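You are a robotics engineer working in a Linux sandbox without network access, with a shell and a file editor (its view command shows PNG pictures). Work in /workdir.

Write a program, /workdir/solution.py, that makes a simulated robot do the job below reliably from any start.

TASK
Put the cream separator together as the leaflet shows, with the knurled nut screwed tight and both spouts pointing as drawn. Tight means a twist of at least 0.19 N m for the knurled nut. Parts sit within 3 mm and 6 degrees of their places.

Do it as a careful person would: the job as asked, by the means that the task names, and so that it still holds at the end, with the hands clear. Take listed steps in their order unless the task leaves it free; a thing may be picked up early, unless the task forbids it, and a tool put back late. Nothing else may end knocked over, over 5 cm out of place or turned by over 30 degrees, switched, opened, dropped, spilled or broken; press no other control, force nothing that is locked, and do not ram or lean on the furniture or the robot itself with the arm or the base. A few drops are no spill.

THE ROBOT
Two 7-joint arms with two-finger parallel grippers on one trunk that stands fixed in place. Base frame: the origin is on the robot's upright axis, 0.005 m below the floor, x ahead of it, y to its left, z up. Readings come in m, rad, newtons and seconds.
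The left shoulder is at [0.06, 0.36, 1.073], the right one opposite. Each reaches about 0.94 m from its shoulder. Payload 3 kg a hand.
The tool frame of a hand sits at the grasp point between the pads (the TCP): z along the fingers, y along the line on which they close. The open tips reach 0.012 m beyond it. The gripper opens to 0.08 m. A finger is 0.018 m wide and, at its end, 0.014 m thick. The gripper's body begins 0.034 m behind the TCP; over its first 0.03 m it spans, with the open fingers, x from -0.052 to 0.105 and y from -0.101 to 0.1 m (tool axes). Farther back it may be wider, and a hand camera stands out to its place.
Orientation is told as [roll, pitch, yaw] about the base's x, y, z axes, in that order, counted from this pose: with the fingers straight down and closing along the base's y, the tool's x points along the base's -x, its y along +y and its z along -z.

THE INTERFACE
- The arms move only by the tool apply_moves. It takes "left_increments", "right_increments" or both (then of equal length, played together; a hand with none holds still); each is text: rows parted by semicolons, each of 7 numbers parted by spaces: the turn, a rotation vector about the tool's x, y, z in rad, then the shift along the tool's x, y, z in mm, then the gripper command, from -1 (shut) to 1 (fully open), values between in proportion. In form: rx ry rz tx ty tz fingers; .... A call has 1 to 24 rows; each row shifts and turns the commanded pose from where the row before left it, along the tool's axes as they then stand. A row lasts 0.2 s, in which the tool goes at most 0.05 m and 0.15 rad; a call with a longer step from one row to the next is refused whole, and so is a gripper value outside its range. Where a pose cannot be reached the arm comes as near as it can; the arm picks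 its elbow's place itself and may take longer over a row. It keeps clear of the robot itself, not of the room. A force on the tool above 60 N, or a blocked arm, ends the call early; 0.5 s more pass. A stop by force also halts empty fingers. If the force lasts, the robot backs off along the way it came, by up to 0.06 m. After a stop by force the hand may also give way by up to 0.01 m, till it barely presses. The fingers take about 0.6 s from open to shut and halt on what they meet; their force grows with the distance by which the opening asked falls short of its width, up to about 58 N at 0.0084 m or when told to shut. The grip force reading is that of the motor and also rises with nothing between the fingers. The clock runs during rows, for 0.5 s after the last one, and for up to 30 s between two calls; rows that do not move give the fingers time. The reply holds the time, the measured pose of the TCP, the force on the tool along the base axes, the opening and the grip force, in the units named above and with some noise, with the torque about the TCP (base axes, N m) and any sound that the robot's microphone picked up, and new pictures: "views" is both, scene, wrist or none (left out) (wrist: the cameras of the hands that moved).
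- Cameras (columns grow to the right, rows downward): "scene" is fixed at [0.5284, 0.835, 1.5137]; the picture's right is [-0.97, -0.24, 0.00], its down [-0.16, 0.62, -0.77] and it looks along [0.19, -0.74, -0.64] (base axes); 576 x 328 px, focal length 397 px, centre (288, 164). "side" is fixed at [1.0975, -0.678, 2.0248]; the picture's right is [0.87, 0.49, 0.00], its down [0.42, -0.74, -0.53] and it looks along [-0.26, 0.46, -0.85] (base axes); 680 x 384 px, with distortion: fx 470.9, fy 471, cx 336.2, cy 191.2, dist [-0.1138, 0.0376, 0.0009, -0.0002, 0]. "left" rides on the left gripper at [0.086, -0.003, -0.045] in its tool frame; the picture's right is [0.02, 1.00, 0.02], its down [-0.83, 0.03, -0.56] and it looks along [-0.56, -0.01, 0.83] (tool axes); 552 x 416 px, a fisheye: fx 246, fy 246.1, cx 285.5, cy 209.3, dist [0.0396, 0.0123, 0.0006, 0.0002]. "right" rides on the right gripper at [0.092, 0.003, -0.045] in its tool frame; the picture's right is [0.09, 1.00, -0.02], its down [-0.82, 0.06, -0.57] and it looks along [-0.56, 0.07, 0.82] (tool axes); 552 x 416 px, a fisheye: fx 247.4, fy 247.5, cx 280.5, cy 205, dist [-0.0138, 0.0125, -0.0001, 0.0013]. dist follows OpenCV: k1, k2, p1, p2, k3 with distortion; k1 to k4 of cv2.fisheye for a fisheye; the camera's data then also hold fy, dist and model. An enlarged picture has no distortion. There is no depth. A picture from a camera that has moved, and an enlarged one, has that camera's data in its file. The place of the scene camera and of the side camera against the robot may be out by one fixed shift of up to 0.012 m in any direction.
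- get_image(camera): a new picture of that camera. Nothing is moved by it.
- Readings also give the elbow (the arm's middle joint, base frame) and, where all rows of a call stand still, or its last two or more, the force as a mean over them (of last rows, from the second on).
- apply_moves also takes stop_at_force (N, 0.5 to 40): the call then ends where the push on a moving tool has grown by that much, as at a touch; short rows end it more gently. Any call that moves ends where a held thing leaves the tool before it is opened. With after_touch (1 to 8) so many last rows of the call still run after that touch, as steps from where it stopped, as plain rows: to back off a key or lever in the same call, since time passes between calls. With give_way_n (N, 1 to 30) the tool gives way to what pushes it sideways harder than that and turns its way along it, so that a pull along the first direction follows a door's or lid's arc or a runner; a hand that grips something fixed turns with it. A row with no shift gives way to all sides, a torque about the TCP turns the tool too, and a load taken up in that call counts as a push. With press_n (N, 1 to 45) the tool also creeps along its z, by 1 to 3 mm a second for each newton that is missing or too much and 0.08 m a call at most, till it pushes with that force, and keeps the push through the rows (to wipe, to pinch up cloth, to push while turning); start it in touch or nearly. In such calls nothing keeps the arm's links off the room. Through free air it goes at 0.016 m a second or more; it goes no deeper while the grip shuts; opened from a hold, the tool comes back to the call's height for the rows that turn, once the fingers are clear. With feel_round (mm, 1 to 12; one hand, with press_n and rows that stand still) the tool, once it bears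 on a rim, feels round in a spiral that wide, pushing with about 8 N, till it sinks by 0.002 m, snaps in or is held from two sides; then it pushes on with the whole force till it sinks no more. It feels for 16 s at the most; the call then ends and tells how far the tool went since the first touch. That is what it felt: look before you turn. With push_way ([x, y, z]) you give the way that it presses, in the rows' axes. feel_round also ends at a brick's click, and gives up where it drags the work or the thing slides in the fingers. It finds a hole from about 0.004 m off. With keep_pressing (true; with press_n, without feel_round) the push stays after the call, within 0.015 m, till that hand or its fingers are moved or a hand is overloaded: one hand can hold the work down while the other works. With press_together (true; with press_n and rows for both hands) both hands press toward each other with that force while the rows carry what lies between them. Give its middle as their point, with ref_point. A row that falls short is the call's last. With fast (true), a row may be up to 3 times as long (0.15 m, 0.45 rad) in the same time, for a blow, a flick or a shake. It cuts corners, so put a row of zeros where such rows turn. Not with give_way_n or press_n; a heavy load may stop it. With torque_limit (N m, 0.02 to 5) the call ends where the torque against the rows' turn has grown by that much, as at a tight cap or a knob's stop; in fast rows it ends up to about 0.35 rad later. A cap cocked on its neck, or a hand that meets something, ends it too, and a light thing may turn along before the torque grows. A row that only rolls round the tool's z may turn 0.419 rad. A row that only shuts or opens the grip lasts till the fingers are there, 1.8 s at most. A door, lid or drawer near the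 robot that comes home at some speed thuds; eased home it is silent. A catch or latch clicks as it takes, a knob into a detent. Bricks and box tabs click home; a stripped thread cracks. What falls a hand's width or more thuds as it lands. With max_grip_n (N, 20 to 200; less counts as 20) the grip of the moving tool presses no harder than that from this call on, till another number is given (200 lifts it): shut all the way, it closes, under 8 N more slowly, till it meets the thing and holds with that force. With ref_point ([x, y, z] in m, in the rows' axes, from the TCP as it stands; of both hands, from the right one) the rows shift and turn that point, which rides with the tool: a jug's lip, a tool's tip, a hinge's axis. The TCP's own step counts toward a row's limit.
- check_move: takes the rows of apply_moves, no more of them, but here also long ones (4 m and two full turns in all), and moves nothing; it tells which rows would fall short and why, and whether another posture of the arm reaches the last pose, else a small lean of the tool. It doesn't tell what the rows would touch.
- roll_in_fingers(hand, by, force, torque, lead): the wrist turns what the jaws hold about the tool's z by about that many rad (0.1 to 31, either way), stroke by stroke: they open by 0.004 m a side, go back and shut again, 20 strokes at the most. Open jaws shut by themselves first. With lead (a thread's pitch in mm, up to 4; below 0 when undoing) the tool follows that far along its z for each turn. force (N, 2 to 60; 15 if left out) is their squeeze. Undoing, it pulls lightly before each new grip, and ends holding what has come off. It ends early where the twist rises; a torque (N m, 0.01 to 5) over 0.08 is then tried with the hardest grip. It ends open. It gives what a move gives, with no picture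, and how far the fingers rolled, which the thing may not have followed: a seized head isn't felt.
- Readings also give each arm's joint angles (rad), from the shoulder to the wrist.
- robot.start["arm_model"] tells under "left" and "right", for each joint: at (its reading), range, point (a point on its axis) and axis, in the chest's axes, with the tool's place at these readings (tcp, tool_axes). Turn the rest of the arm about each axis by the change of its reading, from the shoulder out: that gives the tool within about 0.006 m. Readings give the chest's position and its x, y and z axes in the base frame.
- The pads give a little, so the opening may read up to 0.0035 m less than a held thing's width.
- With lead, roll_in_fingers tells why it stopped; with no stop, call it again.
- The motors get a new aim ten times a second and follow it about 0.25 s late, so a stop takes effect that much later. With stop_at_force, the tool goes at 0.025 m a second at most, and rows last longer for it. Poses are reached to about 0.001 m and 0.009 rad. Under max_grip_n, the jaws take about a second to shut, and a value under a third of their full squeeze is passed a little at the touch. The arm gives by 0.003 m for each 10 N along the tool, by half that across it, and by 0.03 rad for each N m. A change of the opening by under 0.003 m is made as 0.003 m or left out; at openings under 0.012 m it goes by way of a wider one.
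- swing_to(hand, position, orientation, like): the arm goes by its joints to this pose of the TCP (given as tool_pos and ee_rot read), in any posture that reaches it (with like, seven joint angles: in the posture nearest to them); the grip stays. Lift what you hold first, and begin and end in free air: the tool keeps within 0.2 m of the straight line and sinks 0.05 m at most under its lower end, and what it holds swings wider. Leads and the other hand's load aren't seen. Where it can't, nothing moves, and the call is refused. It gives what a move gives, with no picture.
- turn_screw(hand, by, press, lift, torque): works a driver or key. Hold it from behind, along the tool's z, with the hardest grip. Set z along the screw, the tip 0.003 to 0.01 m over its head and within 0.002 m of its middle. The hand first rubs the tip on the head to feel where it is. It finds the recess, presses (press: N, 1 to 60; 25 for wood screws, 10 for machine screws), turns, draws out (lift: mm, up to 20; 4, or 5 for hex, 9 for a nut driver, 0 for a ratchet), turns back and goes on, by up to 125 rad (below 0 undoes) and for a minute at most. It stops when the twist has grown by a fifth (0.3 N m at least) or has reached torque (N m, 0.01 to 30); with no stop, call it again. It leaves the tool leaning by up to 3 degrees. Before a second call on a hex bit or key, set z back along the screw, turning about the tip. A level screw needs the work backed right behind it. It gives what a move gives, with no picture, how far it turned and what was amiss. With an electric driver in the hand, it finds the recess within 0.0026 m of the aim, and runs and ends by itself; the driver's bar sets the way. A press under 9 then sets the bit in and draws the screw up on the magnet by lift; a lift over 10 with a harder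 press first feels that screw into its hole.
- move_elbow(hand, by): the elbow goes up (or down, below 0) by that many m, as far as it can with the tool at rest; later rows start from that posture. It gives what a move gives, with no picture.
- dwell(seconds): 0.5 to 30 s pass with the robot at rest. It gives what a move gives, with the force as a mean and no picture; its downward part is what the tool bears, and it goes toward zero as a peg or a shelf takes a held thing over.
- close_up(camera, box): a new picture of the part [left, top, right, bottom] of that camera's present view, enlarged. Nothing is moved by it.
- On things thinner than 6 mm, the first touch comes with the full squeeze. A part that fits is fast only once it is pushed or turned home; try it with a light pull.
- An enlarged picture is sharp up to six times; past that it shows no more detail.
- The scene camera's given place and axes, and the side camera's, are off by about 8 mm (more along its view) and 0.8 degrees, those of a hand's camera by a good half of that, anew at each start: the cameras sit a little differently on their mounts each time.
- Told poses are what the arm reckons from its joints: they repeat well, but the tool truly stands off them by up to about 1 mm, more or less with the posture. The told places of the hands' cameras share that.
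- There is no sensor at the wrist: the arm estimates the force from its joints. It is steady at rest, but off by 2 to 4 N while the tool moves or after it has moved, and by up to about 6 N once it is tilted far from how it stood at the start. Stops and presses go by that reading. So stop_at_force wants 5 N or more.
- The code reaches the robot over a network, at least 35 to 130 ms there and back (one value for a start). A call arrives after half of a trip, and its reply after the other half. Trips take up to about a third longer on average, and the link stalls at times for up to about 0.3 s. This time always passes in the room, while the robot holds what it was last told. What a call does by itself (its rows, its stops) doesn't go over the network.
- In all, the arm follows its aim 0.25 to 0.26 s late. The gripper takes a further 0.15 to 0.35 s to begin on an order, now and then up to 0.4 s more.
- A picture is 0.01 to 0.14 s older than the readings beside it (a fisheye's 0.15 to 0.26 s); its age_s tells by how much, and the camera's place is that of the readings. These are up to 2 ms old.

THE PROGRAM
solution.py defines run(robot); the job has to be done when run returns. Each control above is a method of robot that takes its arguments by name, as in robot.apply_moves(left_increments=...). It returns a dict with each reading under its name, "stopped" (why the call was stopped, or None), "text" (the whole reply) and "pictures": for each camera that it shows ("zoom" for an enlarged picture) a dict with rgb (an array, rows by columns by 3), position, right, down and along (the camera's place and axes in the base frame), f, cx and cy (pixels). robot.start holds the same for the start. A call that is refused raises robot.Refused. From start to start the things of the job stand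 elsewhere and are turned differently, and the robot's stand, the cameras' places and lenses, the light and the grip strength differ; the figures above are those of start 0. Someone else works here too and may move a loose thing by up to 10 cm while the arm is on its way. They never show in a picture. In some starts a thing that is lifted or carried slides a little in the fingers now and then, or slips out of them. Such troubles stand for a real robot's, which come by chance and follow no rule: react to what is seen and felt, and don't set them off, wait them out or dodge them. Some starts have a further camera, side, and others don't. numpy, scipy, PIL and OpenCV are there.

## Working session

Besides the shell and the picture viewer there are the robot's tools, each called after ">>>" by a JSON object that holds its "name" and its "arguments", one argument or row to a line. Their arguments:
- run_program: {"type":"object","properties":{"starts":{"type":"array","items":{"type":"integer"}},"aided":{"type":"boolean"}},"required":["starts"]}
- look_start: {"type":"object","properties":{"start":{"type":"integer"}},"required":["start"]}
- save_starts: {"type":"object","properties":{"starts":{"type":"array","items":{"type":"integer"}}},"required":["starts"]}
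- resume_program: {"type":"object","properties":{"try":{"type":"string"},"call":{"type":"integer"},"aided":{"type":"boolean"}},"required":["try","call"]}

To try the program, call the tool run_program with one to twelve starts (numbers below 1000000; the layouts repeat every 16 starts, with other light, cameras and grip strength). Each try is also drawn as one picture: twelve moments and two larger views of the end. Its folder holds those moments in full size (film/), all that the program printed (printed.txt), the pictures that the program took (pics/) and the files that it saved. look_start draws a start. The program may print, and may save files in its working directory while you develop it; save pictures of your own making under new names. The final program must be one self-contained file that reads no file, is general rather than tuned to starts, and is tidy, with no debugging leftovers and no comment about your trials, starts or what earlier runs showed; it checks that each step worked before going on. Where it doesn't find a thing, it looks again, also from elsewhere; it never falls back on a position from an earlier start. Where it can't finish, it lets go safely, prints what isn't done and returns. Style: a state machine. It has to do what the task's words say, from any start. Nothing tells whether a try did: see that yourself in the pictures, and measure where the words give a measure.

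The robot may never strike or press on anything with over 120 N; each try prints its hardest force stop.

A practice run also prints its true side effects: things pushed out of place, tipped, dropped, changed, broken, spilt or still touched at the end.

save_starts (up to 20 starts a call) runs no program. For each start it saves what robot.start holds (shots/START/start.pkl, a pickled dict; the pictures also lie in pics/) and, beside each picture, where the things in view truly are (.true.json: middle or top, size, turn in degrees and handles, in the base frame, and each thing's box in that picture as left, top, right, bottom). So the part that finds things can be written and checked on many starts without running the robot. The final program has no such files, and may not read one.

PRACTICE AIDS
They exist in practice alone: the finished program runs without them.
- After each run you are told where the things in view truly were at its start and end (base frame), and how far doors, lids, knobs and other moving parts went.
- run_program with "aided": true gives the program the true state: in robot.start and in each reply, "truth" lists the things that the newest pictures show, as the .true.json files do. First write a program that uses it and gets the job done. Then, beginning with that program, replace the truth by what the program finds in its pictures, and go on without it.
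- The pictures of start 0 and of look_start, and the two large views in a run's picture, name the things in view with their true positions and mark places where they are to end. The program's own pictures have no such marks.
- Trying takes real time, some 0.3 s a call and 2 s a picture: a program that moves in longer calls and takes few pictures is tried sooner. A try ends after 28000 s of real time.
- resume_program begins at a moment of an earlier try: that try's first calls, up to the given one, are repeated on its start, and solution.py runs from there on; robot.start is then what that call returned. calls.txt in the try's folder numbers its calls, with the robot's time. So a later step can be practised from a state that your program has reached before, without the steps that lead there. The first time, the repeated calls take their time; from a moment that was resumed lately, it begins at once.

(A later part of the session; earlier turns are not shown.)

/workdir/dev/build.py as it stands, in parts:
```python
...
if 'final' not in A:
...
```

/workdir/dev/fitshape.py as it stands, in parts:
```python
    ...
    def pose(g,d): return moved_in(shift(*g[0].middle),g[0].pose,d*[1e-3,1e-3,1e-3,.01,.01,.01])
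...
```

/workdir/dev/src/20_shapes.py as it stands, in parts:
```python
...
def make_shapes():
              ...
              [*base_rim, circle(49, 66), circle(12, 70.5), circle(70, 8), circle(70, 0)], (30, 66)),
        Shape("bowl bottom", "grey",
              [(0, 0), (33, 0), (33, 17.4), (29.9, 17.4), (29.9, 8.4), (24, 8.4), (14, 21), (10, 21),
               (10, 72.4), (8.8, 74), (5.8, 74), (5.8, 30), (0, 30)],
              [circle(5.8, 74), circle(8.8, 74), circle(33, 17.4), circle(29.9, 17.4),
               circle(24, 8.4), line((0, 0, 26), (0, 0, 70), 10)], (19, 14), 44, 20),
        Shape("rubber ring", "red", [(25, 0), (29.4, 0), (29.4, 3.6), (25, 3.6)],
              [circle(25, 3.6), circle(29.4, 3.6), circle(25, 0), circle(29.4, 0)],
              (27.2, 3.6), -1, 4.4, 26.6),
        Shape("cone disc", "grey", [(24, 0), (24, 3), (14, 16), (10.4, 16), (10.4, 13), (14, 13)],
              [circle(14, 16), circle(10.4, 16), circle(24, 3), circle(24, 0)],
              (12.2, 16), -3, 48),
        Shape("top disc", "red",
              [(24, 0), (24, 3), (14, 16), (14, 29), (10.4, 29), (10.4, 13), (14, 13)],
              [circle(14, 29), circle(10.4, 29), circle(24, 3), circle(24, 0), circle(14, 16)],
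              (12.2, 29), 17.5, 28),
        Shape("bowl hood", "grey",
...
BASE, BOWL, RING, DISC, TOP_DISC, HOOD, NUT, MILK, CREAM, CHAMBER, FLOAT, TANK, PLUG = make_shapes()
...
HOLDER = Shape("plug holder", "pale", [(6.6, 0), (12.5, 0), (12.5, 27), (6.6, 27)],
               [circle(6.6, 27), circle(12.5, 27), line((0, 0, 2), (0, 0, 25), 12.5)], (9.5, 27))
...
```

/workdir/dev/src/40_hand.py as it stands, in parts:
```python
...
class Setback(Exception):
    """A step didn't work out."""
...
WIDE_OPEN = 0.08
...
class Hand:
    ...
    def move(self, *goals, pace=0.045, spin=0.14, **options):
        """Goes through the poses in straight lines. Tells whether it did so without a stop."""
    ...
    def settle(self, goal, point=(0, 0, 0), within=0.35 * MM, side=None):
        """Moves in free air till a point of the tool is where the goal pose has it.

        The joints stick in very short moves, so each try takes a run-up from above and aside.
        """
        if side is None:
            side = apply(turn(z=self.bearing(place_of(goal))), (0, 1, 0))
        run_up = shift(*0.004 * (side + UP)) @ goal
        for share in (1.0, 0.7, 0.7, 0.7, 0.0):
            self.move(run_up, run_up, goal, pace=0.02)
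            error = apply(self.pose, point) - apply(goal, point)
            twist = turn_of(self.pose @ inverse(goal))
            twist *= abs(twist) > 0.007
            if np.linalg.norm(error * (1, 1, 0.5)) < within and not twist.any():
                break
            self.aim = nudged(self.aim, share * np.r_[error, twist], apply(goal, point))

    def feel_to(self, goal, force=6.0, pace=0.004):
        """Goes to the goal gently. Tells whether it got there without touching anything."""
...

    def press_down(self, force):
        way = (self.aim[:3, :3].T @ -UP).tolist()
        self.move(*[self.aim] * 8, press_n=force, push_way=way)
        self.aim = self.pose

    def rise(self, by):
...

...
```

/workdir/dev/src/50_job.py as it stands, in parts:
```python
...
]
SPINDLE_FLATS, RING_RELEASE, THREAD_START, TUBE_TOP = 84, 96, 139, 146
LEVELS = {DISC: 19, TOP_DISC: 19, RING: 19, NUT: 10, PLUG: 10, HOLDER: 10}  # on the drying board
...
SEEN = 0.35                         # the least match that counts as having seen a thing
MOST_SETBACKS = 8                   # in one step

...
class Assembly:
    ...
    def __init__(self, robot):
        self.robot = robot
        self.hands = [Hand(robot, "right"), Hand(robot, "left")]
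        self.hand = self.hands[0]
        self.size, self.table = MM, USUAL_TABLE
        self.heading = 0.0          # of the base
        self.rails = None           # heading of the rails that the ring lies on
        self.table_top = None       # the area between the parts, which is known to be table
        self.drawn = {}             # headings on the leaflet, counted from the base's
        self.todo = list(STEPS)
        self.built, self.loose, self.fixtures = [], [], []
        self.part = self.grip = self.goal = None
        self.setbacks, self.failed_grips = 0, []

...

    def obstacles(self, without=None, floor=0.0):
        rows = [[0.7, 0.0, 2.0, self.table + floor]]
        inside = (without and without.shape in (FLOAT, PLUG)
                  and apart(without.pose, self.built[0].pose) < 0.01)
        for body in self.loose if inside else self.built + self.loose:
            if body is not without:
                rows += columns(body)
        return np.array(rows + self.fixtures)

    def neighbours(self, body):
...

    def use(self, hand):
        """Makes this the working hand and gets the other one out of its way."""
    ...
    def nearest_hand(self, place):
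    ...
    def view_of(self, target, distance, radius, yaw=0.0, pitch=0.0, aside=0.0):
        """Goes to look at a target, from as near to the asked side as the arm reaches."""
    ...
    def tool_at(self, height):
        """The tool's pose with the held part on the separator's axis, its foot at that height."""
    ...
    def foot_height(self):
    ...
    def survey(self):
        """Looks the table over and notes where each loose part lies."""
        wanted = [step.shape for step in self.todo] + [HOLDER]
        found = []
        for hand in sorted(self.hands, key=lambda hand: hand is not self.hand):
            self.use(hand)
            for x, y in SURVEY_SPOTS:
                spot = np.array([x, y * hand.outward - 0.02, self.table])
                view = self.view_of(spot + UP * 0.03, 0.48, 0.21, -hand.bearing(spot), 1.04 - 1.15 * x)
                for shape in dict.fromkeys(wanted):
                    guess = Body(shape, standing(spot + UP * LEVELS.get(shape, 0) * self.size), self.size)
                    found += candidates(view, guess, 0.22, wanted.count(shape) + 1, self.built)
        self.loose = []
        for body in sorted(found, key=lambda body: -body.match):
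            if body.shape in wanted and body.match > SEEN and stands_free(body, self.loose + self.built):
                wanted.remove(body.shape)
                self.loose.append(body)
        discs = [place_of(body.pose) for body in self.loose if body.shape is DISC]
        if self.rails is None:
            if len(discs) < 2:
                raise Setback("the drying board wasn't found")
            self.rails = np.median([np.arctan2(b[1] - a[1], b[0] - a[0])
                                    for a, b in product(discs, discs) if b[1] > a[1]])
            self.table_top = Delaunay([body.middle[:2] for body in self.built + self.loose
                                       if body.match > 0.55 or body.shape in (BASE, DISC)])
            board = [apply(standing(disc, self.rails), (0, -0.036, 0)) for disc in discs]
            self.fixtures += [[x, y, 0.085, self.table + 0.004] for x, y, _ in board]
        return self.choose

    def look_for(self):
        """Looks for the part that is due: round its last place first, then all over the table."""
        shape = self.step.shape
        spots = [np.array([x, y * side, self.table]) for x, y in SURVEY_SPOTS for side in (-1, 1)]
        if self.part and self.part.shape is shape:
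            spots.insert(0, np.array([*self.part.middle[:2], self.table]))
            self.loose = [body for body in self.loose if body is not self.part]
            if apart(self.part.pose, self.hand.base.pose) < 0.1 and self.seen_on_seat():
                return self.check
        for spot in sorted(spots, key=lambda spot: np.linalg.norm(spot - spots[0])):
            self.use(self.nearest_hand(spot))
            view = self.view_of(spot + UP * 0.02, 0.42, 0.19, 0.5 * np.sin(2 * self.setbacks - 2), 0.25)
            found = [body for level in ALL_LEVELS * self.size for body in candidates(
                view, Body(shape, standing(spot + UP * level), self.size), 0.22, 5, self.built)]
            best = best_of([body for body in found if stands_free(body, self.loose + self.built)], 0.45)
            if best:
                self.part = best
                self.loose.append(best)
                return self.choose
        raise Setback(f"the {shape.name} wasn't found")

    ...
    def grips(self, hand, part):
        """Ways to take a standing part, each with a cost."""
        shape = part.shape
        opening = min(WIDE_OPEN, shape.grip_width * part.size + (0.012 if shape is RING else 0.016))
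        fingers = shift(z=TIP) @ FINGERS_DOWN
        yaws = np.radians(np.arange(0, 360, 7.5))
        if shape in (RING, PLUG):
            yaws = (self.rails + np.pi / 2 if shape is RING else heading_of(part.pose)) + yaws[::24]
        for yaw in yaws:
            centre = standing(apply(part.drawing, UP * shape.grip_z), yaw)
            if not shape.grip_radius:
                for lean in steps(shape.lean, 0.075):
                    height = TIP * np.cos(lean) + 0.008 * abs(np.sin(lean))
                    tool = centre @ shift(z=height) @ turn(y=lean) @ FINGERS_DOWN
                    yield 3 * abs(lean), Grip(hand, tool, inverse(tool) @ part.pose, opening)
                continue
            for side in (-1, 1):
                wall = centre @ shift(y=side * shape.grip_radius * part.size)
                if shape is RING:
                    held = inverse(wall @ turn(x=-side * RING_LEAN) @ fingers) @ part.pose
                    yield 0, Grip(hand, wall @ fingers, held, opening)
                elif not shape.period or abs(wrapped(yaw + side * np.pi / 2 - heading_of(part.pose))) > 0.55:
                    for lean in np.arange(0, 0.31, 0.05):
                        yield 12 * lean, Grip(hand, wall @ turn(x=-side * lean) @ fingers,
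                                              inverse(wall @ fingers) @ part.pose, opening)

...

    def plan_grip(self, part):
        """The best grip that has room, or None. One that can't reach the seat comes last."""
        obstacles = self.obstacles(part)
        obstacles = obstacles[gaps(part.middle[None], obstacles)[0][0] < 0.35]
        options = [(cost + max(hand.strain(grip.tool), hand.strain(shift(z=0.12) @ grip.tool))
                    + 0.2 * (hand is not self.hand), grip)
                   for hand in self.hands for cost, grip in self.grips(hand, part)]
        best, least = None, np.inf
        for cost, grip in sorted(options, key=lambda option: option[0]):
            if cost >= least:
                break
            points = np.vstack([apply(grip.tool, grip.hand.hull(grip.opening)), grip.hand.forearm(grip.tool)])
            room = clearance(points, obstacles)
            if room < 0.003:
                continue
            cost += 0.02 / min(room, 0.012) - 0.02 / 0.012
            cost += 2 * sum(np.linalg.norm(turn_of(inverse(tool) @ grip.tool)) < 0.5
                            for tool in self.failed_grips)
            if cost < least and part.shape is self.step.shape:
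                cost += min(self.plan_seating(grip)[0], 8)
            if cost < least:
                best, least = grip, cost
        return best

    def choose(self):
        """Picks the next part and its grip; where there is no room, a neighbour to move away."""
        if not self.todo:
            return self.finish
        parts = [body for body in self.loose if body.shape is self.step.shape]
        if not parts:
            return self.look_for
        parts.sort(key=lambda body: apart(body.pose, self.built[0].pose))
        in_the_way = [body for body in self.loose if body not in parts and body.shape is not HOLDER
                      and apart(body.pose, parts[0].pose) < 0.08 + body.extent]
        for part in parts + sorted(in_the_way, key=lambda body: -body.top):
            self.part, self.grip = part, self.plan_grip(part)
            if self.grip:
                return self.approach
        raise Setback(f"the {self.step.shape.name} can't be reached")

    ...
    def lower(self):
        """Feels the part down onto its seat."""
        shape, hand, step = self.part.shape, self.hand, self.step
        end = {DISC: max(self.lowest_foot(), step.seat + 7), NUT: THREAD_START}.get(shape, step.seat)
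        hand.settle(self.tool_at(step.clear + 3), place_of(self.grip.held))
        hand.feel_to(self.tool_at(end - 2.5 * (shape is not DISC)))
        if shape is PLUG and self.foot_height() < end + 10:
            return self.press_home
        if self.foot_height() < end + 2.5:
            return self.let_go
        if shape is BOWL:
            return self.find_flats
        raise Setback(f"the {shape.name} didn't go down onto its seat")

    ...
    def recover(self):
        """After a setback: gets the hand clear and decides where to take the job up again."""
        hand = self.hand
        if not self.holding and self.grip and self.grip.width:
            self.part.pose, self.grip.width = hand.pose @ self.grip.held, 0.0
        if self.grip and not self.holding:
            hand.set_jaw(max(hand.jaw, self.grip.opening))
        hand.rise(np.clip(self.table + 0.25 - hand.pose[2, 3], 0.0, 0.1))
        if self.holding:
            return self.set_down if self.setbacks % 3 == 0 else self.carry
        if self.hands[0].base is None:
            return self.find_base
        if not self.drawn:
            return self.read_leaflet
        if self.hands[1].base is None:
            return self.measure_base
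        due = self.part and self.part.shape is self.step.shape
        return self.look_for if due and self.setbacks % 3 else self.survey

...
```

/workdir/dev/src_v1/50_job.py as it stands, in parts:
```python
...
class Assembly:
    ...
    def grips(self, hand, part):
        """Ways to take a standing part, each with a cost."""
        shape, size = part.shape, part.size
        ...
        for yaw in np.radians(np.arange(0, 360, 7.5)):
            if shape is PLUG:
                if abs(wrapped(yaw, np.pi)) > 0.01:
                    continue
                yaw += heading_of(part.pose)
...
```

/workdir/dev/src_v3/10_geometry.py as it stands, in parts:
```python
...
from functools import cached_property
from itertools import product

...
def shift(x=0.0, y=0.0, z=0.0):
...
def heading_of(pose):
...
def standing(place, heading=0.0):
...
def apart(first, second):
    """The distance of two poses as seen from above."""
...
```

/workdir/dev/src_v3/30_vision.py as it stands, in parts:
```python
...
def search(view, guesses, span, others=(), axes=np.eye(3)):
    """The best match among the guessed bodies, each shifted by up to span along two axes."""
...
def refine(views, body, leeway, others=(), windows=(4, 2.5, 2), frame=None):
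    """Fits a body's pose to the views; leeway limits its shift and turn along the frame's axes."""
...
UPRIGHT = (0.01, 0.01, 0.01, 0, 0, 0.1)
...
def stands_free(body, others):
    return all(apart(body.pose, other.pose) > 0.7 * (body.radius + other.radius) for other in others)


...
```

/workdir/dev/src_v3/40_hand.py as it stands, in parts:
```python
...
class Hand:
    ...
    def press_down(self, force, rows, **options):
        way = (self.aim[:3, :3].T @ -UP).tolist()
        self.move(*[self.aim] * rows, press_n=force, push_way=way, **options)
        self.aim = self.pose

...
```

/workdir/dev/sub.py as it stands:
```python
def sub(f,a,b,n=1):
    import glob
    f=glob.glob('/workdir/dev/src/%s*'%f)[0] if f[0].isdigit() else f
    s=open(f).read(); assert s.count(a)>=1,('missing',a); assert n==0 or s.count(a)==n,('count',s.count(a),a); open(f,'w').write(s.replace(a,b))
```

View /workdir/dev/a.png

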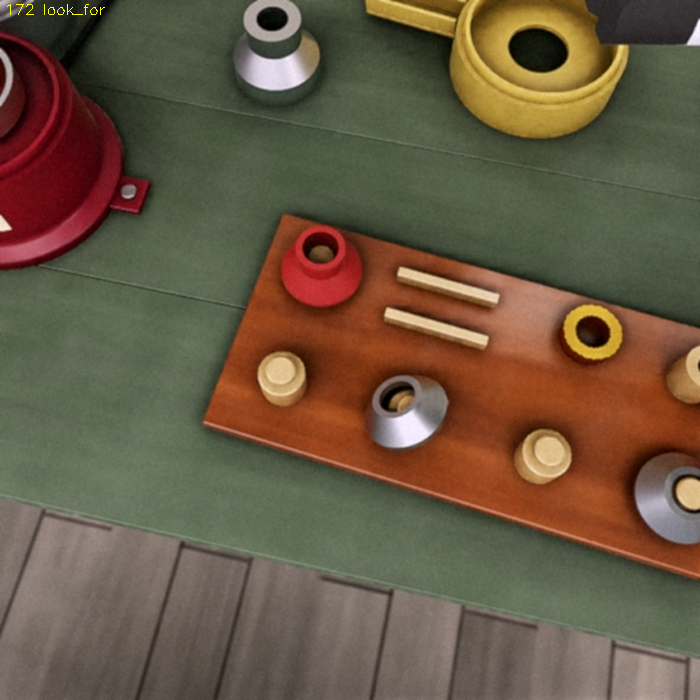

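```bash
cd /workdir/dev; cp -r src src_v4; cat > p1.py <<'E'
from sub import sub
sub('40','''            self.move(run_up, run_up, goal, pace=0.02)
''','''            if not self.move(run_up, run_up, goal, pace=0.02) and self.reply["stopped"]:
                raise Setback(f"the {self.side} arm was stopped on its way")
''')
sub('20','(27.2, 3.6), -1, 4.4, 26.6)','(27.2, 3.6), 0.5, 4.4, 26.6)')
sub('50','= 84, 96, 139, 146','= 84, 95, 139, 146')
sub('30','''    return all(apart(body.pose, other.pose) > 0.7 * (body.radius + other.radius) for other in others)
''','''    return all(np.linalg.norm((body.middle - other.middle)[:2]) > 0.7 * (body.radius + other.radius)
               for other in others if {body.shape, other.shape} != {PLUG, HOLDER})
''')
sub('50','''        if shape in (RING, PLUG):
            yaws = (self.rails + np.pi / 2 if shape is RING else heading_of(part.pose)) + yaws[::24]
''','''        if shape is PLUG:
            yaws = heading_of(part.pose) + yaws[::24]
''')
sub('50','''        self.use(hand)
        hand.jaw = WIDE_OPEN
        levels''','''        self.use(hand)
        hand.jaw = grip.opening
        levels''')
sub('50','''            if body.shape in wanted and body.match > SEEN and stands_free(body, self.loose + self.built):
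                wanted.remove(body.shape)
                self.loose.append(body)
''','''            if body.shape in wanted and body.match > SEEN and stands_free(body, self.loose + self.built):
                if body.match > SURE or self.confirm(body):
                    wanted.remove(body.shape)
                    self.loose.append(body)
''')
sub('50','''    def look_for(self):''','''    def confirm(self, body):
        """Takes a closer look at a doubtful find, from another side."""
        self.use(self.nearest_hand(body.middle))
        view = self.view_of(body.middle, 0.24 + body.extent, body.extent + 0.02, 0.7)
        others = self.neighbours(body)
        seen = refine([view], search(view, [body], 0.008, others), UPRIGHT, others)
        return seen.match > 0.48

    def look_for(self):''')
sub('50','MOST_SETBACKS = 8 ','SURE = 0.7                          # a match that needs no second look\nMOST_SETBACKS = 8 ')
sub('50','''        self.rails = None           # heading of the rails that the ring lies on
''','')
sub('50','if self.rails is None:','if self.table_top is None:')
sub('50','''            self.rails = np.median([np.arctan2(b[1] - a[1], b[0] - a[0])
                                    for a, b''','''            row = np.median([np.arctan2(b[1] - a[1], b[0] - a[0])
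                             for a, b''')
sub('50','standing(disc, self.rails)','standing(disc, row)')
sub('50','''        hand.feel_to(self.tool_at(end - 2.5 * (shape is not DISC)))
        if shape is PLUG and self.foot_height() < end + 10:
            return self.press_home
        if self.foot_height() < end + 2.5:
            return self.let_go
        if shape is BOWL:
            return self.find_flats
        raise''','''        for force in (6, 12, 12):
            hand.feel_to(shift(z=(end - 2.5 * (shape is not DISC) - self.foot_height()) * self.size)
                         @ hand.aim if force > 6 else self.tool_at(end - 2.5 * (shape is not DISC)), force)
            if not self.holding:
                break
            if shape is PLUG and self.foot_height() < end + 20:
                return self.press_home
            if self.foot_height() < end + 2.5:
                return self.let_go
            if shape is BOWL:
                return self.find_flats
            if force > 6:
                hand.press_down(10, feel_round=3)
        raise''')
sub('40','''    def press_down(self, force):''','''    def press_down(self, force, **options):''')
sub('40','press_n=force, push_way=way)','press_n=force, push_way=way, **options)')
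sub('50','''        hand.rise(np.clip(self.table + 0.25 - hand.pose[2, 3], 0.0, 0.1))''','''        hand.rise(np.clip(self.table + 0.33 - hand.pose[2, 3], 0.0, 0.08))''')
sub('50','''    def plan_grip(self, part):
        """The best grip that has room, or None. One that can't reach the seat comes last."""
        obstacles = self.obstacles(part)''','''    def plan_grip(self, part, *ignored):
        """The best grip that has room, or None. One that can't reach the seat comes last."""
        obstacles = self.obstacles(part, *ignored)''')
sub('50','''    def obstacles(self, without=None, floor=0.0):
        rows = [[0.7, 0.0, 2.0, self.table + floor]]
        inside = (without and without.shape in (FLOAT, PLUG)
                  and apart(without.pose, self.built[0].pose) < 0.01)
        for body in self.loose if inside else self.built + self.loose:
            if body is not without:''','''    def obstacles(self, *without, floor=0.0):
        rows = [[0.7, 0.0, 2.0, self.table + floor]]
        inside = any(body.shape in (FLOAT, PLUG) and apart(body.pose, self.built[0].pose) < 0.01
                     for body in without)
        for body in self.loose if inside else self.built + self.loose:
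            if body not in without:''')
sub('50','''        in_the_way = [body for body in self.loose if body not in parts and body.shape is not HOLDER
                      and apart(body.pose, parts[0].pose) < 0.08 + body.extent]
        for part in parts + sorted(in_the_way, key=lambda body: -body.top):''','''        in_the_way = (body for body in self.loose if body not in parts and body.shape is not HOLDER
                      and apart(body.pose, parts[0].pose) < 0.2 and self.plan_grip(parts[0], body))
        for part in chain(parts, in_the_way):''')
sub('10','from itertools import product','from itertools import chain, product')
E
python3 p1.py && python3 build.py
```

```text
(no output)
```

>>> {"name": "run_program", "arguments": {
  "starts": [17,18,19,20,21,23,25,26],
  "aided": true
}}

```text
start 17: the program ran to its end; ended at 474 s after 237 calls; force stops 0; side effects: none; picture: runs/036_start17/film.png
truly, at the start (base frame, m): bowl bottom middle [0.602, 0.013, 0.787], turned -122.0 degrees; rubber ring middle [0.695, -0.195, 0.77]; cone disc middle [0.608, -0.133, 0.777], turned 74.0 degrees; cone disc middle [0.622, -0.211, 0.777], turned -114.0 degrees; cone disc middle [0.636, -0.288, 0.777], turned -59.0 degrees; cone disc middle [0.65, -0.366, 0.777], turned 59.0 degrees; top disc middle [0.682, -0.12, 0.783], turned -108.0 degrees; bowl hood middle [0.892, -0.082, 0.775], turned -118.0 degrees; milk spout middle [0.838, 0.407, 0.776], turned -124.0 degrees; cream spout middle [0.884, -0.233, 0.767], turned 90.0 degrees; float chamber middle [0.851, 0.121, 0.772], turned -118.0 degrees; float middle [0.613, 0.094, 0.764], turned -50.0 degrees; milk tank middle [0.653, 0.322, 0.789], turned -128.0 degrees; tap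 plug middle [0.724, -0.352, 0.802], turned 161.0 degrees; knurled nut middle [0.691, -0.289, 0.765], turned 69.0 degrees; drying board middle [0.666, -0.243, 0.768], turned -80.0 degrees
truly, at the end (base frame, m): bowl bottom middle [0.745, 0.018, 0.863], turned -96.0 degrees; rubber ring middle [0.695, -0.195, 0.77]; cone disc middle [0.608, -0.133, 0.777], turned 74.0 degrees; cone disc middle [0.622, -0.211, 0.777], turned -114.0 degrees; cone disc middle [0.636, -0.288, 0.777], turned -59.0 degrees; cone disc middle [0.65, -0.366, 0.777], turned 59.0 degrees; top disc middle [0.682, -0.12, 0.783], turned -108.0 degrees; bowl hood middle [0.892, -0.082, 0.775], turned -118.0 degrees; milk spout middle [0.838, 0.407, 0.776], turned -124.0 degrees; cream spout middle [0.884, -0.233, 0.767], turned 90.0 degrees; float chamber middle [0.851, 0.121, 0.772], turned -118.0 degrees; float middle [0.613, 0.094, 0.764], turned -50.0 degrees; milk tank middle [0.653, 0.322, 0.789], turned -128.0 degrees; tap plug middle [0.724, -0.352, 0.802], turned 161.0 degrees; knurled nut middle [0.691, -0.289, 0.765], turned 69.0 degrees
check: the rubber ring isn't seen on its seat
Not done: the rubber ring isn't in its place.
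Not done: the cone disc isn't in its place.
Not done: the cone disc isn't in its place.
Not done: the cone disc isn't in its place.
Not done: the cone disc isn't in its place.
Not done: the top disc isn't in its place.
Not done: the bowl hood isn't in its place.
Not done: the knurled nut isn't in its place.
Not done: the milk spout isn't in its place.
Not done: the cream spout isn't in its place.
Not done: the float chamber isn't in its place.
Not done: the float isn't in its place.
Not done: the milk tank isn't in its place.
Not done: the tap plug isn't in its place.
done 1, real 515 s

start 18: the program ran to its end; ended at 492 s after 241 calls; force stops 0; side effects: none; picture: runs/036_start18/film.png
truly, at the start (base frame, m): bowl bottom middle [0.832, -0.001, 0.786], turned -68.0 degrees; rubber ring middle [0.701, -0.127, 0.768]; cone disc middle [0.603, -0.076, 0.775], turned -106.0 degrees; cone disc middle [0.628, -0.152, 0.775], turned -73.0 degrees; cone disc middle [0.652, -0.229, 0.775], turned 9.0 degrees; cone disc middle [0.677, -0.305, 0.775], turned 77.0 degrees; top disc middle [0.677, -0.052, 0.782], turned 56.0 degrees; bowl hood middle [0.575, 0.141, 0.773], turned -101.0 degrees; milk spout middle [0.726, 0.514, 0.774], turned -84.0 degrees; cream spout middle [0.896, -0.234, 0.765], turned 132.0 degrees; float chamber middle [0.799, 0.225, 0.771], turned -120.0 degrees; float middle [0.663, 0.212, 0.762], turned -92.0 degrees; milk tank middle [0.573, 0.399, 0.788], turned -77.0 degrees; tap plug middle [0.746, -0.259, 0.801], turned 52.0 degrees; knurled nut middle [0.719, -0.214, 0.763], turned -35.0 degrees; drying board middle [0.677, -0.179, 0.766], turned -72.0 degrees
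truly, at the end (base frame, m): bowl bottom middle [0.713, 0.099, 0.863], turned -21.0 degrees; rubber ring middle [0.693, -0.154, 0.764]; cone disc middle [0.603, -0.076, 0.775], turned -106.0 degrees; cone disc middle [0.628, -0.152, 0.775], turned -73.0 degrees; cone disc middle [0.652, -0.229, 0.775], turned 9.0 degrees; cone disc middle [0.677, -0.305, 0.775], turned 77.0 degrees; top disc middle [0.677, -0.052, 0.782], turned 56.0 degrees; bowl hood middle [0.575, 0.141, 0.773], turned -101.0 degrees; milk spout middle [0.726, 0.514, 0.774], turned -84.0 degrees; cream spout middle [0.896, -0.234, 0.765], turned 132.0 degrees; float chamber middle [0.799, 0.225, 0.771], turned -120.0 degrees; float middle [0.663, 0.212, 0.762], turned -92.0 degrees; milk tank middle [0.573, 0.399, 0.788], turned -77.0 degrees; tap plug middle [0.746, -0.259, 0.801], turned 52.0 degrees; knurled nut middle [0.719, -0.214, 0.763], turned -35.0 degrees
check: the rubber ring isn't seen on its seat
approach: the rubber ring is no longer where it was
Not done: the rubber ring isn't in its place.
Not done: the cone disc isn't in its place.
Not done: the cone disc isn't in its place.
Not done: the cone disc isn't in its place.
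Not done: the cone disc isn't in its place.
Not done: the top disc isn't in its place.
Not done: the bowl hood isn't in its place.
Not done: the knurled nut isn't in its place.
Not done: the milk spout isn't in its place.
Not done: the cream spout isn't in its place.
Not done: the float chamber isn't in its place.
Not done: the float isn't in its place.
Not done: the milk tank isn't in its place.
Not done: the tap plug isn't in its place.
done 1, real 553 s

start 19: the program ran to its end; ended at 872 s after 435 calls; force stops 0; side effects: none; picture: runs/036_start19/film.png
truly, at the start (base frame, m): bowl bottom middle [0.808, -0.12, 0.783], turned -103.0 degrees; rubber ring middle [0.656, -0.25, 0.768]; cone disc middle [0.596, -0.171, 0.773], turned 55.0 degrees; cone disc middle [0.587, -0.242, 0.773], turned -154.0 degrees; cone disc middle [0.577, -0.313, 0.773], turned -177.0 degrees; cone disc middle [0.567, -0.384, 0.773], turned 41.0 degrees; top disc middle [0.664, -0.18, 0.78], turned -150.0 degrees; bowl hood middle [0.677, 0.063, 0.771], turned -52.0 degrees; milk spout middle [0.624, 0.254, 0.772], turned -74.0 degrees; cream spout middle [0.818, -0.274, 0.765], turned 73.0 degrees; float chamber middle [0.804, 0.166, 0.77], turned -70.0 degrees; float middle [0.583, 0.091, 0.762], turned -98.0 degrees; milk tank middle [0.821, 0.362, 0.785], turned -99.0 degrees; tap plug middle [0.649, -0.378, 0.796], turned -48.0 degrees; knurled nut middle [0.666, -0.307, 0.763], turned -131.0 degrees; drying board middle [0.616, -0.282, 0.765], turned -98.0 degrees
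truly, at the end (base frame, m): bowl bottom middle [0.725, -0.048, 0.852], turned -101.0 degrees; rubber ring middle [0.725, -0.047, 0.826]; cone disc middle [0.725, -0.048, 0.834], turned 60.0 degrees; cone disc middle [0.725, -0.048, 0.838], turned 180.0 degrees; cone disc middle [0.725, -0.048, 0.842], turned 180.0 degrees; cone disc middle [0.725, -0.048, 0.846], turned 60.0 degrees; top disc middle [0.725, -0.048, 0.857], turned -150.0 degrees; bowl hood middle [0.725, -0.049, 0.852], turned -62.0 degrees; milk spout middle [0.712, -0.018, 0.835], turned 114.0 degrees; cream spout middle [0.708, -0.074, 0.872], turned -125.0 degrees; float chamber middle [0.727, -0.047, 0.905], turned -92.0 degrees; float middle [0.729, -0.047, 0.91], turned -23.0 degrees; milk tank middle [0.728, -0.047, 0.958], turned -133.0 degrees; tap plug middle [0.729, -0.047, 0.964], turned -92.0 degrees; knurled nut middle [0.725, -0.048, 0.883], turned -98.0 degrees
screw: the knurled nut didn't come tight
lower: the float didn't go down onto its seat
done 15, real 1380 s

start 20: the program ran to its end; ended at 939 s after 422 calls; force stops 0; side effects: sep bowl on the floor; picture: runs/036_start20/film.png
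truly, at the start (base frame, m): bowl bottom middle [0.802, -0.149, 0.766], turned -74.0 degrees; rubber ring middle [0.659, -0.235, 0.751]; cone disc middle [0.592, -0.162, 0.756], turned -86.0 degrees; cone disc middle [0.59, -0.234, 0.756], turned 134.0 degrees; cone disc middle [0.588, -0.305, 0.756], turned 61.0 degrees; cone disc middle [0.587, -0.377, 0.756], turned 67.0 degrees; top disc middle [0.661, -0.164, 0.763], turned -118.0 degrees; bowl hood middle [0.596, -0.041, 0.754], turned -68.0 degrees; milk spout middle [0.864, -0.318, 0.755], turned -55.0 degrees; cream spout middle [0.645, 0.304, 0.748], turned 57.0 degrees; float chamber middle [0.786, 0.108, 0.753], turned -65.0 degrees; float middle [0.67, 0.101, 0.745], turned -91.0 degrees; milk tank middle [0.783, 0.288, 0.768], turned -94.0 degrees; tap plug middle [0.658, -0.359, 0.779], turned 159.0 degrees; knurled nut middle [0.647, -0.301, 0.746], turned -72.0 degrees; drying board middle [0.624, -0.27, 0.748], turned -91.0 degrees
truly, at the end (base frame, m): bowl bottom middle [0.803, -0.424, 0.012], turned -157.0 degrees; rubber ring middle [0.659, -0.235, 0.751]; cone disc middle [0.592, -0.162, 0.756], turned -86.0 degrees; cone disc middle [0.59, -0.234, 0.756], turned 134.0 degrees; cone disc middle [0.588, -0.305, 0.756], turned 61.0 degrees; cone disc middle [0.587, -0.377, 0.756], turned 67.0 degrees; top disc middle [0.661, -0.164, 0.763], turned -118.0 degrees; bowl hood middle [0.596, -0.041, 0.754], turned -68.0 degrees; milk spout middle [0.864, -0.318, 0.755], turned -55.0 degrees; cream spout middle [0.645, 0.304, 0.748], turned 57.0 degrees; float chamber middle [0.786, 0.108, 0.753], turned -65.0 degrees; float middle [0.67, 0.101, 0.745], turned -91.0 degrees; milk tank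 middle [0.783, 0.288, 0.768], turned -94.0 degrees; tap plug middle [0.658, -0.359, 0.779], turned 159.0 degrees; knurled nut middle [0.647, -0.301, 0.746], turned -72.0 degrees
check: the bowl bottom isn't seen on its seat
look_for: the bowl bottom wasn't found
look_for: the bowl bottom wasn't found
look_for: the bowl bottom wasn't found
look_for: the bowl bottom wasn't found
look_for: the bowl bottom wasn't found
look_for: the bowl bottom wasn't found
look_for: the bowl bottom wasn't found
look_for: the bowl bottom wasn't found
Not done: the bowl bottom isn't in its place.
Not done: the rubber ring isn't in its place.
Not done: the cone disc isn't in its place.
Not done: the cone disc isn't in its place.
Not done: the cone disc isn't in its place.
Not done: the cone disc isn't in its place.
Not done: the top disc isn't in its place.
Not done: the bowl hood isn't in its place.
Not done: the knurled nut isn't in its place.
Not done: the milk spout isn't in its place.
Not done: the cream spout isn't in its place.
Not done: the float chamber isn't in its place.
Not done: the float isn't in its place.
Not done: the milk tank isn't in its place.
Not done: the tap plug isn't in its place.
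done 0, real 1104 s

start 21: the program ran to its end; ended at 741 s after 351 calls; force stops 0; side effects: sep bowl on the floor; picture: runs/036_start21/film.png
truly, at the start (base frame, m): bowl bottom middle [0.751, -0.285, 0.783], turned -137.0 degrees; rubber ring middle [0.551, -0.433, 0.768]; cone disc middle [0.496, -0.358, 0.774], turned -102.0 degrees; cone disc middle [0.489, -0.427, 0.774], turned -109.0 degrees; cone disc middle [0.482, -0.496, 0.774], turned -102.0 degrees; cone disc middle [0.475, -0.565, 0.774], turned 77.0 degrees; top disc middle [0.562, -0.364, 0.78], turned -168.0 degrees; bowl hood middle [0.592, -0.056, 0.772], turned -100.0 degrees; milk spout middle [0.66, 0.17, 0.773], turned -125.0 degrees; cream spout middle [0.781, -0.479, 0.766], turned 54.0 degrees; float chamber middle [0.844, 0.001, 0.77], turned -124.0 degrees; float middle [0.695, -0.008, 0.763], turned -90.0 degrees; milk tank middle [0.843, 0.18, 0.785], turned -91.0 degrees; tap plug middle [0.568, -0.562, 0.796], turned 147.0 degrees; knurled nut middle [0.54, -0.514, 0.764], turned -92.0 degrees; drying board middle [0.519, -0.465, 0.766], turned -96.0 degrees
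truly, at the end (base frame, m): bowl bottom middle [0.368, -0.85, 0.03], turned -123.0 degrees; rubber ring middle [0.551, -0.433, 0.768]; cone disc middle [0.496, -0.358, 0.774], turned -102.0 degrees; cone disc middle [0.489, -0.427, 0.774], turned -109.0 degrees; cone disc middle [0.482, -0.496, 0.774], turned -102.0 degrees; cone disc middle [0.475, -0.565, 0.774], turned 77.0 degrees; top disc middle [0.562, -0.364, 0.78], turned -168.0 degrees; bowl hood middle [0.592, -0.056, 0.772], turned -100.0 degrees; milk spout middle [0.66, 0.17, 0.773], turned -125.0 degrees; cream spout middle [0.781, -0.479, 0.766], turned 54.0 degrees; float chamber middle [0.844, 0.001, 0.77], turned -124.0 degrees; float middle [0.695, -0.008, 0.763], turned -90.0 degrees; milk tank middle [0.843, 0.18, 0.785], turned -91.0 degrees; tap plug middle [0.568, -0.562, 0.796], turned 147.0 degrees; knurled nut middle [0.54, -0.514, 0.764], turned -92.0 degrees; drying board middle [0.519, -0.465, 0.766], turned -96.0 degrees
check: the bowl bottom isn't seen on its seat
look_for: the bowl bottom wasn't found
choose: the bowl bottom can't be reached
look_for: the bowl bottom wasn't found
look_for: the bowl bottom wasn't found
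look_for: the bowl bottom wasn't found
look_for: the bowl bottom wasn't found
look_for: the bowl bottom wasn't found
look_for: the bowl bottom wasn't found
Not done: the bowl bottom isn't in its place.
Not done: the rubber ring isn't in its place.
Not done: the cone disc isn't in its place.
Not done: the cone disc isn't in its place.
Not done: the cone disc isn't in its place.
Not done: the cone disc isn't in its place.
Not done: the top disc isn't in its place.
Not done: the bowl hood isn't in its place.
Not done: the knurled nut isn't in its place.
Not done: the milk spout isn't in its place.
Not done: the cream spout isn't in its place.
Not done: the float chamber isn't in its place.
Not done: the float isn't in its place.
Not done: the milk tank isn't in its place.
Not done: the tap plug isn't in its place.
done 0, real 921 s

start 23: the program ran to its end; ended at 988 s after 435 calls; force stops 0; side effects: none; picture: runs/036_start23/film.png
truly, at the start (base frame, m): bowl bottom middle [0.856, -0.279, 0.773], turned -91.0 degrees; rubber ring middle [0.641, -0.309, 0.757]; cone disc middle [0.606, -0.215, 0.763], turned 157.0 degrees; cone disc middle [0.576, -0.283, 0.763], turned -141.0 degrees; cone disc middle [0.546, -0.35, 0.763], turned -33.0 degrees; cone disc middle [0.515, -0.417, 0.763], turned -132.0 degrees; top disc middle [0.671, -0.244, 0.77], turned -66.0 degrees; bowl hood middle [0.606, -0.052, 0.762], turned -117.0 degrees; milk spout middle [0.783, -0.438, 0.762], turned 112.0 degrees; cream spout middle [0.873, 0.262, 0.755], turned 84.0 degrees; float chamber middle [0.865, 0.061, 0.76], turned -121.0 degrees; float middle [0.669, -0.008, 0.752], turned -122.0 degrees; milk tank middle [0.699, 0.189, 0.775], turned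 -105.0 degrees; tap plug middle [0.57, -0.43, 0.787], turned -61.0 degrees; knurled nut middle [0.62, -0.386, 0.753], turned 113.0 degrees; drying board middle [0.593, -0.331, 0.755], turned -114.0 degrees
truly, at the end (base frame, m): bowl bottom middle [0.192, 0.015, 0.082], turned 152.0 degrees; rubber ring middle [0.641, -0.309, 0.757]; cone disc middle [0.606, -0.215, 0.763], turned 157.0 degrees; cone disc middle [0.576, -0.283, 0.763], turned -141.0 degrees; cone disc middle [0.546, -0.35, 0.763], turned -33.0 degrees; cone disc middle [0.515, -0.417, 0.763], turned -132.0 degrees; top disc middle [0.671, -0.244, 0.77], turned -66.0 degrees; bowl hood middle [0.606, -0.052, 0.762], turned -117.0 degrees; milk spout middle [0.783, -0.438, 0.762], turned 112.0 degrees; cream spout middle [0.873, 0.262, 0.755], turned 84.0 degrees; float chamber middle [0.865, 0.061, 0.76], turned -121.0 degrees; float middle [0.669, -0.008, 0.752], turned -122.0 degrees; milk tank middle [0.699, 0.189, 0.775], turned -105.0 degrees; tap plug middle [0.57, -0.43, 0.787], turned -61.0 degrees; knurled nut middle [0.62, -0.386, 0.753], turned 113.0 degrees
check: the bowl bottom isn't seen on its seat
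look_for: the bowl bottom wasn't found
look_for: the bowl bottom wasn't found
look_for: the bowl bottom wasn't found
look_for: the bowl bottom wasn't found
look_for: the bowl bottom wasn't found
look_for: the bowl bottom wasn't found
look_for: the bowl bottom wasn't found
look_for: the bowl bottom wasn't found
Not done: the bowl bottom isn't in its place.
Not done: the rubber ring isn't in its place.
Not done: the cone disc isn't in its place.
Not done: the cone disc isn't in its place.
Not done: the cone disc isn't in its place.
Not done: the cone disc isn't in its place.
Not done: the top disc isn't in its place.
Not done: the bowl hood isn't in its place.
Not done: the knurled nut isn't in its place.
Not done: the milk spout isn't in its place.
Not done: the cream spout isn't in its place.
Not done: the float chamber isn't in its place.
Not done: the float isn't in its place.
Not done: the milk tank isn't in its place.
Not done: the tap plug isn't in its place.
done 0, real 1509 s

start 25: the program ran to its end; ended at 949 s after 499 calls; force stops 0; side effects: none; picture: runs/036_start25/film.png
truly, at the start (base frame, m): bowl bottom middle [0.849, -0.037, 0.774], turned -94.0 degrees; rubber ring middle [0.688, -0.113, 0.758]; cone disc middle [0.613, -0.049, 0.764], turned -71.0 degrees; cone disc middle [0.62, -0.123, 0.764], turned 57.0 degrees; cone disc middle [0.626, -0.196, 0.764], turned 58.0 degrees; cone disc middle [0.633, -0.27, 0.764], turned 153.0 degrees; top disc middle [0.684, -0.043, 0.77], turned -72.0 degrees; bowl hood middle [0.621, 0.169, 0.762], turned -90.0 degrees; milk spout middle [0.834, -0.167, 0.763], turned 152.0 degrees; cream spout middle [0.578, 0.435, 0.755], turned -94.0 degrees; float chamber middle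 [0.839, 0.166, 0.76], turned -107.0 degrees; float middle [0.643, 0.307, 0.752], turned -88.0 degrees; milk tank middle [0.765, 0.454, 0.776], turned -83.0 degrees; tap plug middle [0.701, -0.283, 0.788], turned 149.0 degrees; knurled nut middle [0.703, -0.174, 0.753], turned 42.0 degrees; drying board middle [0.658, -0.156, 0.756], turned -85.0 degrees
truly, at the end (base frame, m): bowl bottom middle [0.715, 0.096, 0.845], turned -92.0 degrees; rubber ring middle [0.714, 0.095, 0.818]; cone disc middle [0.715, 0.096, 0.826], turned -67.0 degrees; cone disc middle [0.715, 0.096, 0.831], turned 83.0 degrees; cone disc middle [0.715, 0.096, 0.835], turned 83.0 degrees; cone disc middle [0.715, 0.096, 0.839], turned 173.0 degrees; top disc middle [0.715, 0.096, 0.85], turned -67.0 degrees; bowl hood middle [0.716, 0.096, 0.845], turned -97.0 degrees; milk spout middle [0.695, 0.123, 0.828], turned 128.0 degrees; cream spout middle [0.704, 0.066, 0.865], turned -112.0 degrees; float chamber middle [0.715, 0.096, 0.9], turned -113.0 degrees; float middle [0.717, 0.096, 0.905], turned -109.0 degrees; milk tank middle [0.716, 0.096, 0.955], turned -104.0 degrees; tap plug middle [0.715, 0.096, 0.961], turned 98.0 degrees; knurled nut middle [0.715, 0.096, 0.875], turned 132.0 degrees
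take: the hand met something on its way to the knurled nut
take: the hand met something on its way to the knurled nut
screw: the knurled nut didn't come tight
survey: the right arm was stopped on its way
done 15, real 1600 s

start 26: the program ran to its end; ended at 550 s after 278 calls; force stops 0; side effects: none; picture: runs/036_start26/film.png
truly, at the start (base frame, m): bowl bottom middle [0.915, -0.177, 0.773], turned -136.0 degrees; rubber ring middle [0.702, -0.376, 0.756]; cone disc middle [0.618, -0.307, 0.763], turned -9.0 degrees; cone disc middle [0.626, -0.386, 0.763], turned 75.0 degrees; cone disc middle [0.634, -0.465, 0.763], turned 6.0 degrees; cone disc middle [0.642, -0.545, 0.763], turned 176.0 degrees; top disc middle [0.694, -0.299, 0.77], turned -160.0 degrees; bowl hood middle [0.636, -0.084, 0.761], turned -53.0 degrees; milk spout middle [0.834, -0.348, 0.762], turned -62.0 degrees; cream spout middle [0.665, 0.21, 0.753], turned 50.0 degrees; float chamber middle [0.857, 0.061, 0.758], turned -98.0 degrees; float middle [0.648, 0.007, 0.75], turned -95.0 degrees; milk tank middle [0.839, 0.226, 0.776], turned -80.0 degrees; tap plug middle [0.71, -0.559, 0.788], turned -43.0 degrees; knurled nut middle [0.692, -0.468, 0.751], turned -115.0 degrees; drying board middle [0.668, -0.422, 0.754], turned -84.0 degrees
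truly, at the end (base frame, m): bowl bottom middle [0.755, -0.124, 0.85], turned -90.0 degrees; rubber ring middle [0.706, -0.398, 0.751]; cone disc middle [0.618, -0.307, 0.763], turned -9.0 degrees; cone disc middle [0.626, -0.386, 0.763], turned 75.0 degrees; cone disc middle [0.634, -0.465, 0.763], turned 6.0 degrees; cone disc middle [0.642, -0.545, 0.763], turned 176.0 degrees; top disc middle [0.694, -0.299, 0.77], turned -160.0 degrees; bowl hood middle [0.636, -0.084, 0.761], turned -53.0 degrees; milk spout middle [0.834, -0.348, 0.762], turned -62.0 degrees; cream spout middle [0.665, 0.21, 0.753], turned 50.0 degrees; float chamber middle [0.857, 0.061, 0.758], turned -98.0 degrees; float middle [0.648, 0.007, 0.75], turned -95.0 degrees; milk tank middle [0.839, 0.226, 0.776], turned -80.0 degrees; tap plug middle [0.71, -0.559, 0.788], turned -43.0 degrees; knurled nut middle [0.692, -0.468, 0.751], turned -115.0 degrees
check: the rubber ring isn't seen on its seat
approach: the rubber ring is no longer where it was
approach: the rubber ring is no longer where it was
approach: the rubber ring is no longer where it was
approach: the rubber ring is no longer where it was
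approach: the rubber ring is no longer where it was
approach: the rubber ring is no longer where it was
approach: the rubber ring is no longer where it was
Not done: the rubber ring isn't in its place.
Not done: the cone disc isn't in its place.
Not done: the cone disc isn't in its place.
Not done: the cone disc isn't in its place.
Not done: the cone disc isn't in its place.
Not done: the top disc isn't in its place.
Not done: the bowl hood isn't in its place.
Not done: the knurled nut isn't in its place.
Not done: the milk spout isn't in its place.
Not done: the cream spout isn't in its place.
Not done: the float chamber isn't in its place.
Not done: the float isn't in its place.
Not done: the milk tank isn't in its place.
Not done: the tap plug isn't in its place.
done 1, real 649 s
```

```bash
cd /workdir/runs; for d in 035_*; do echo "== $d"; grep -E "PRINT|Traceback|Error" $d/log.txt | head -6 | cut -c1-150; done
```

```text
== 035_*grep: 035_*/log.txt: No such file or directory
```

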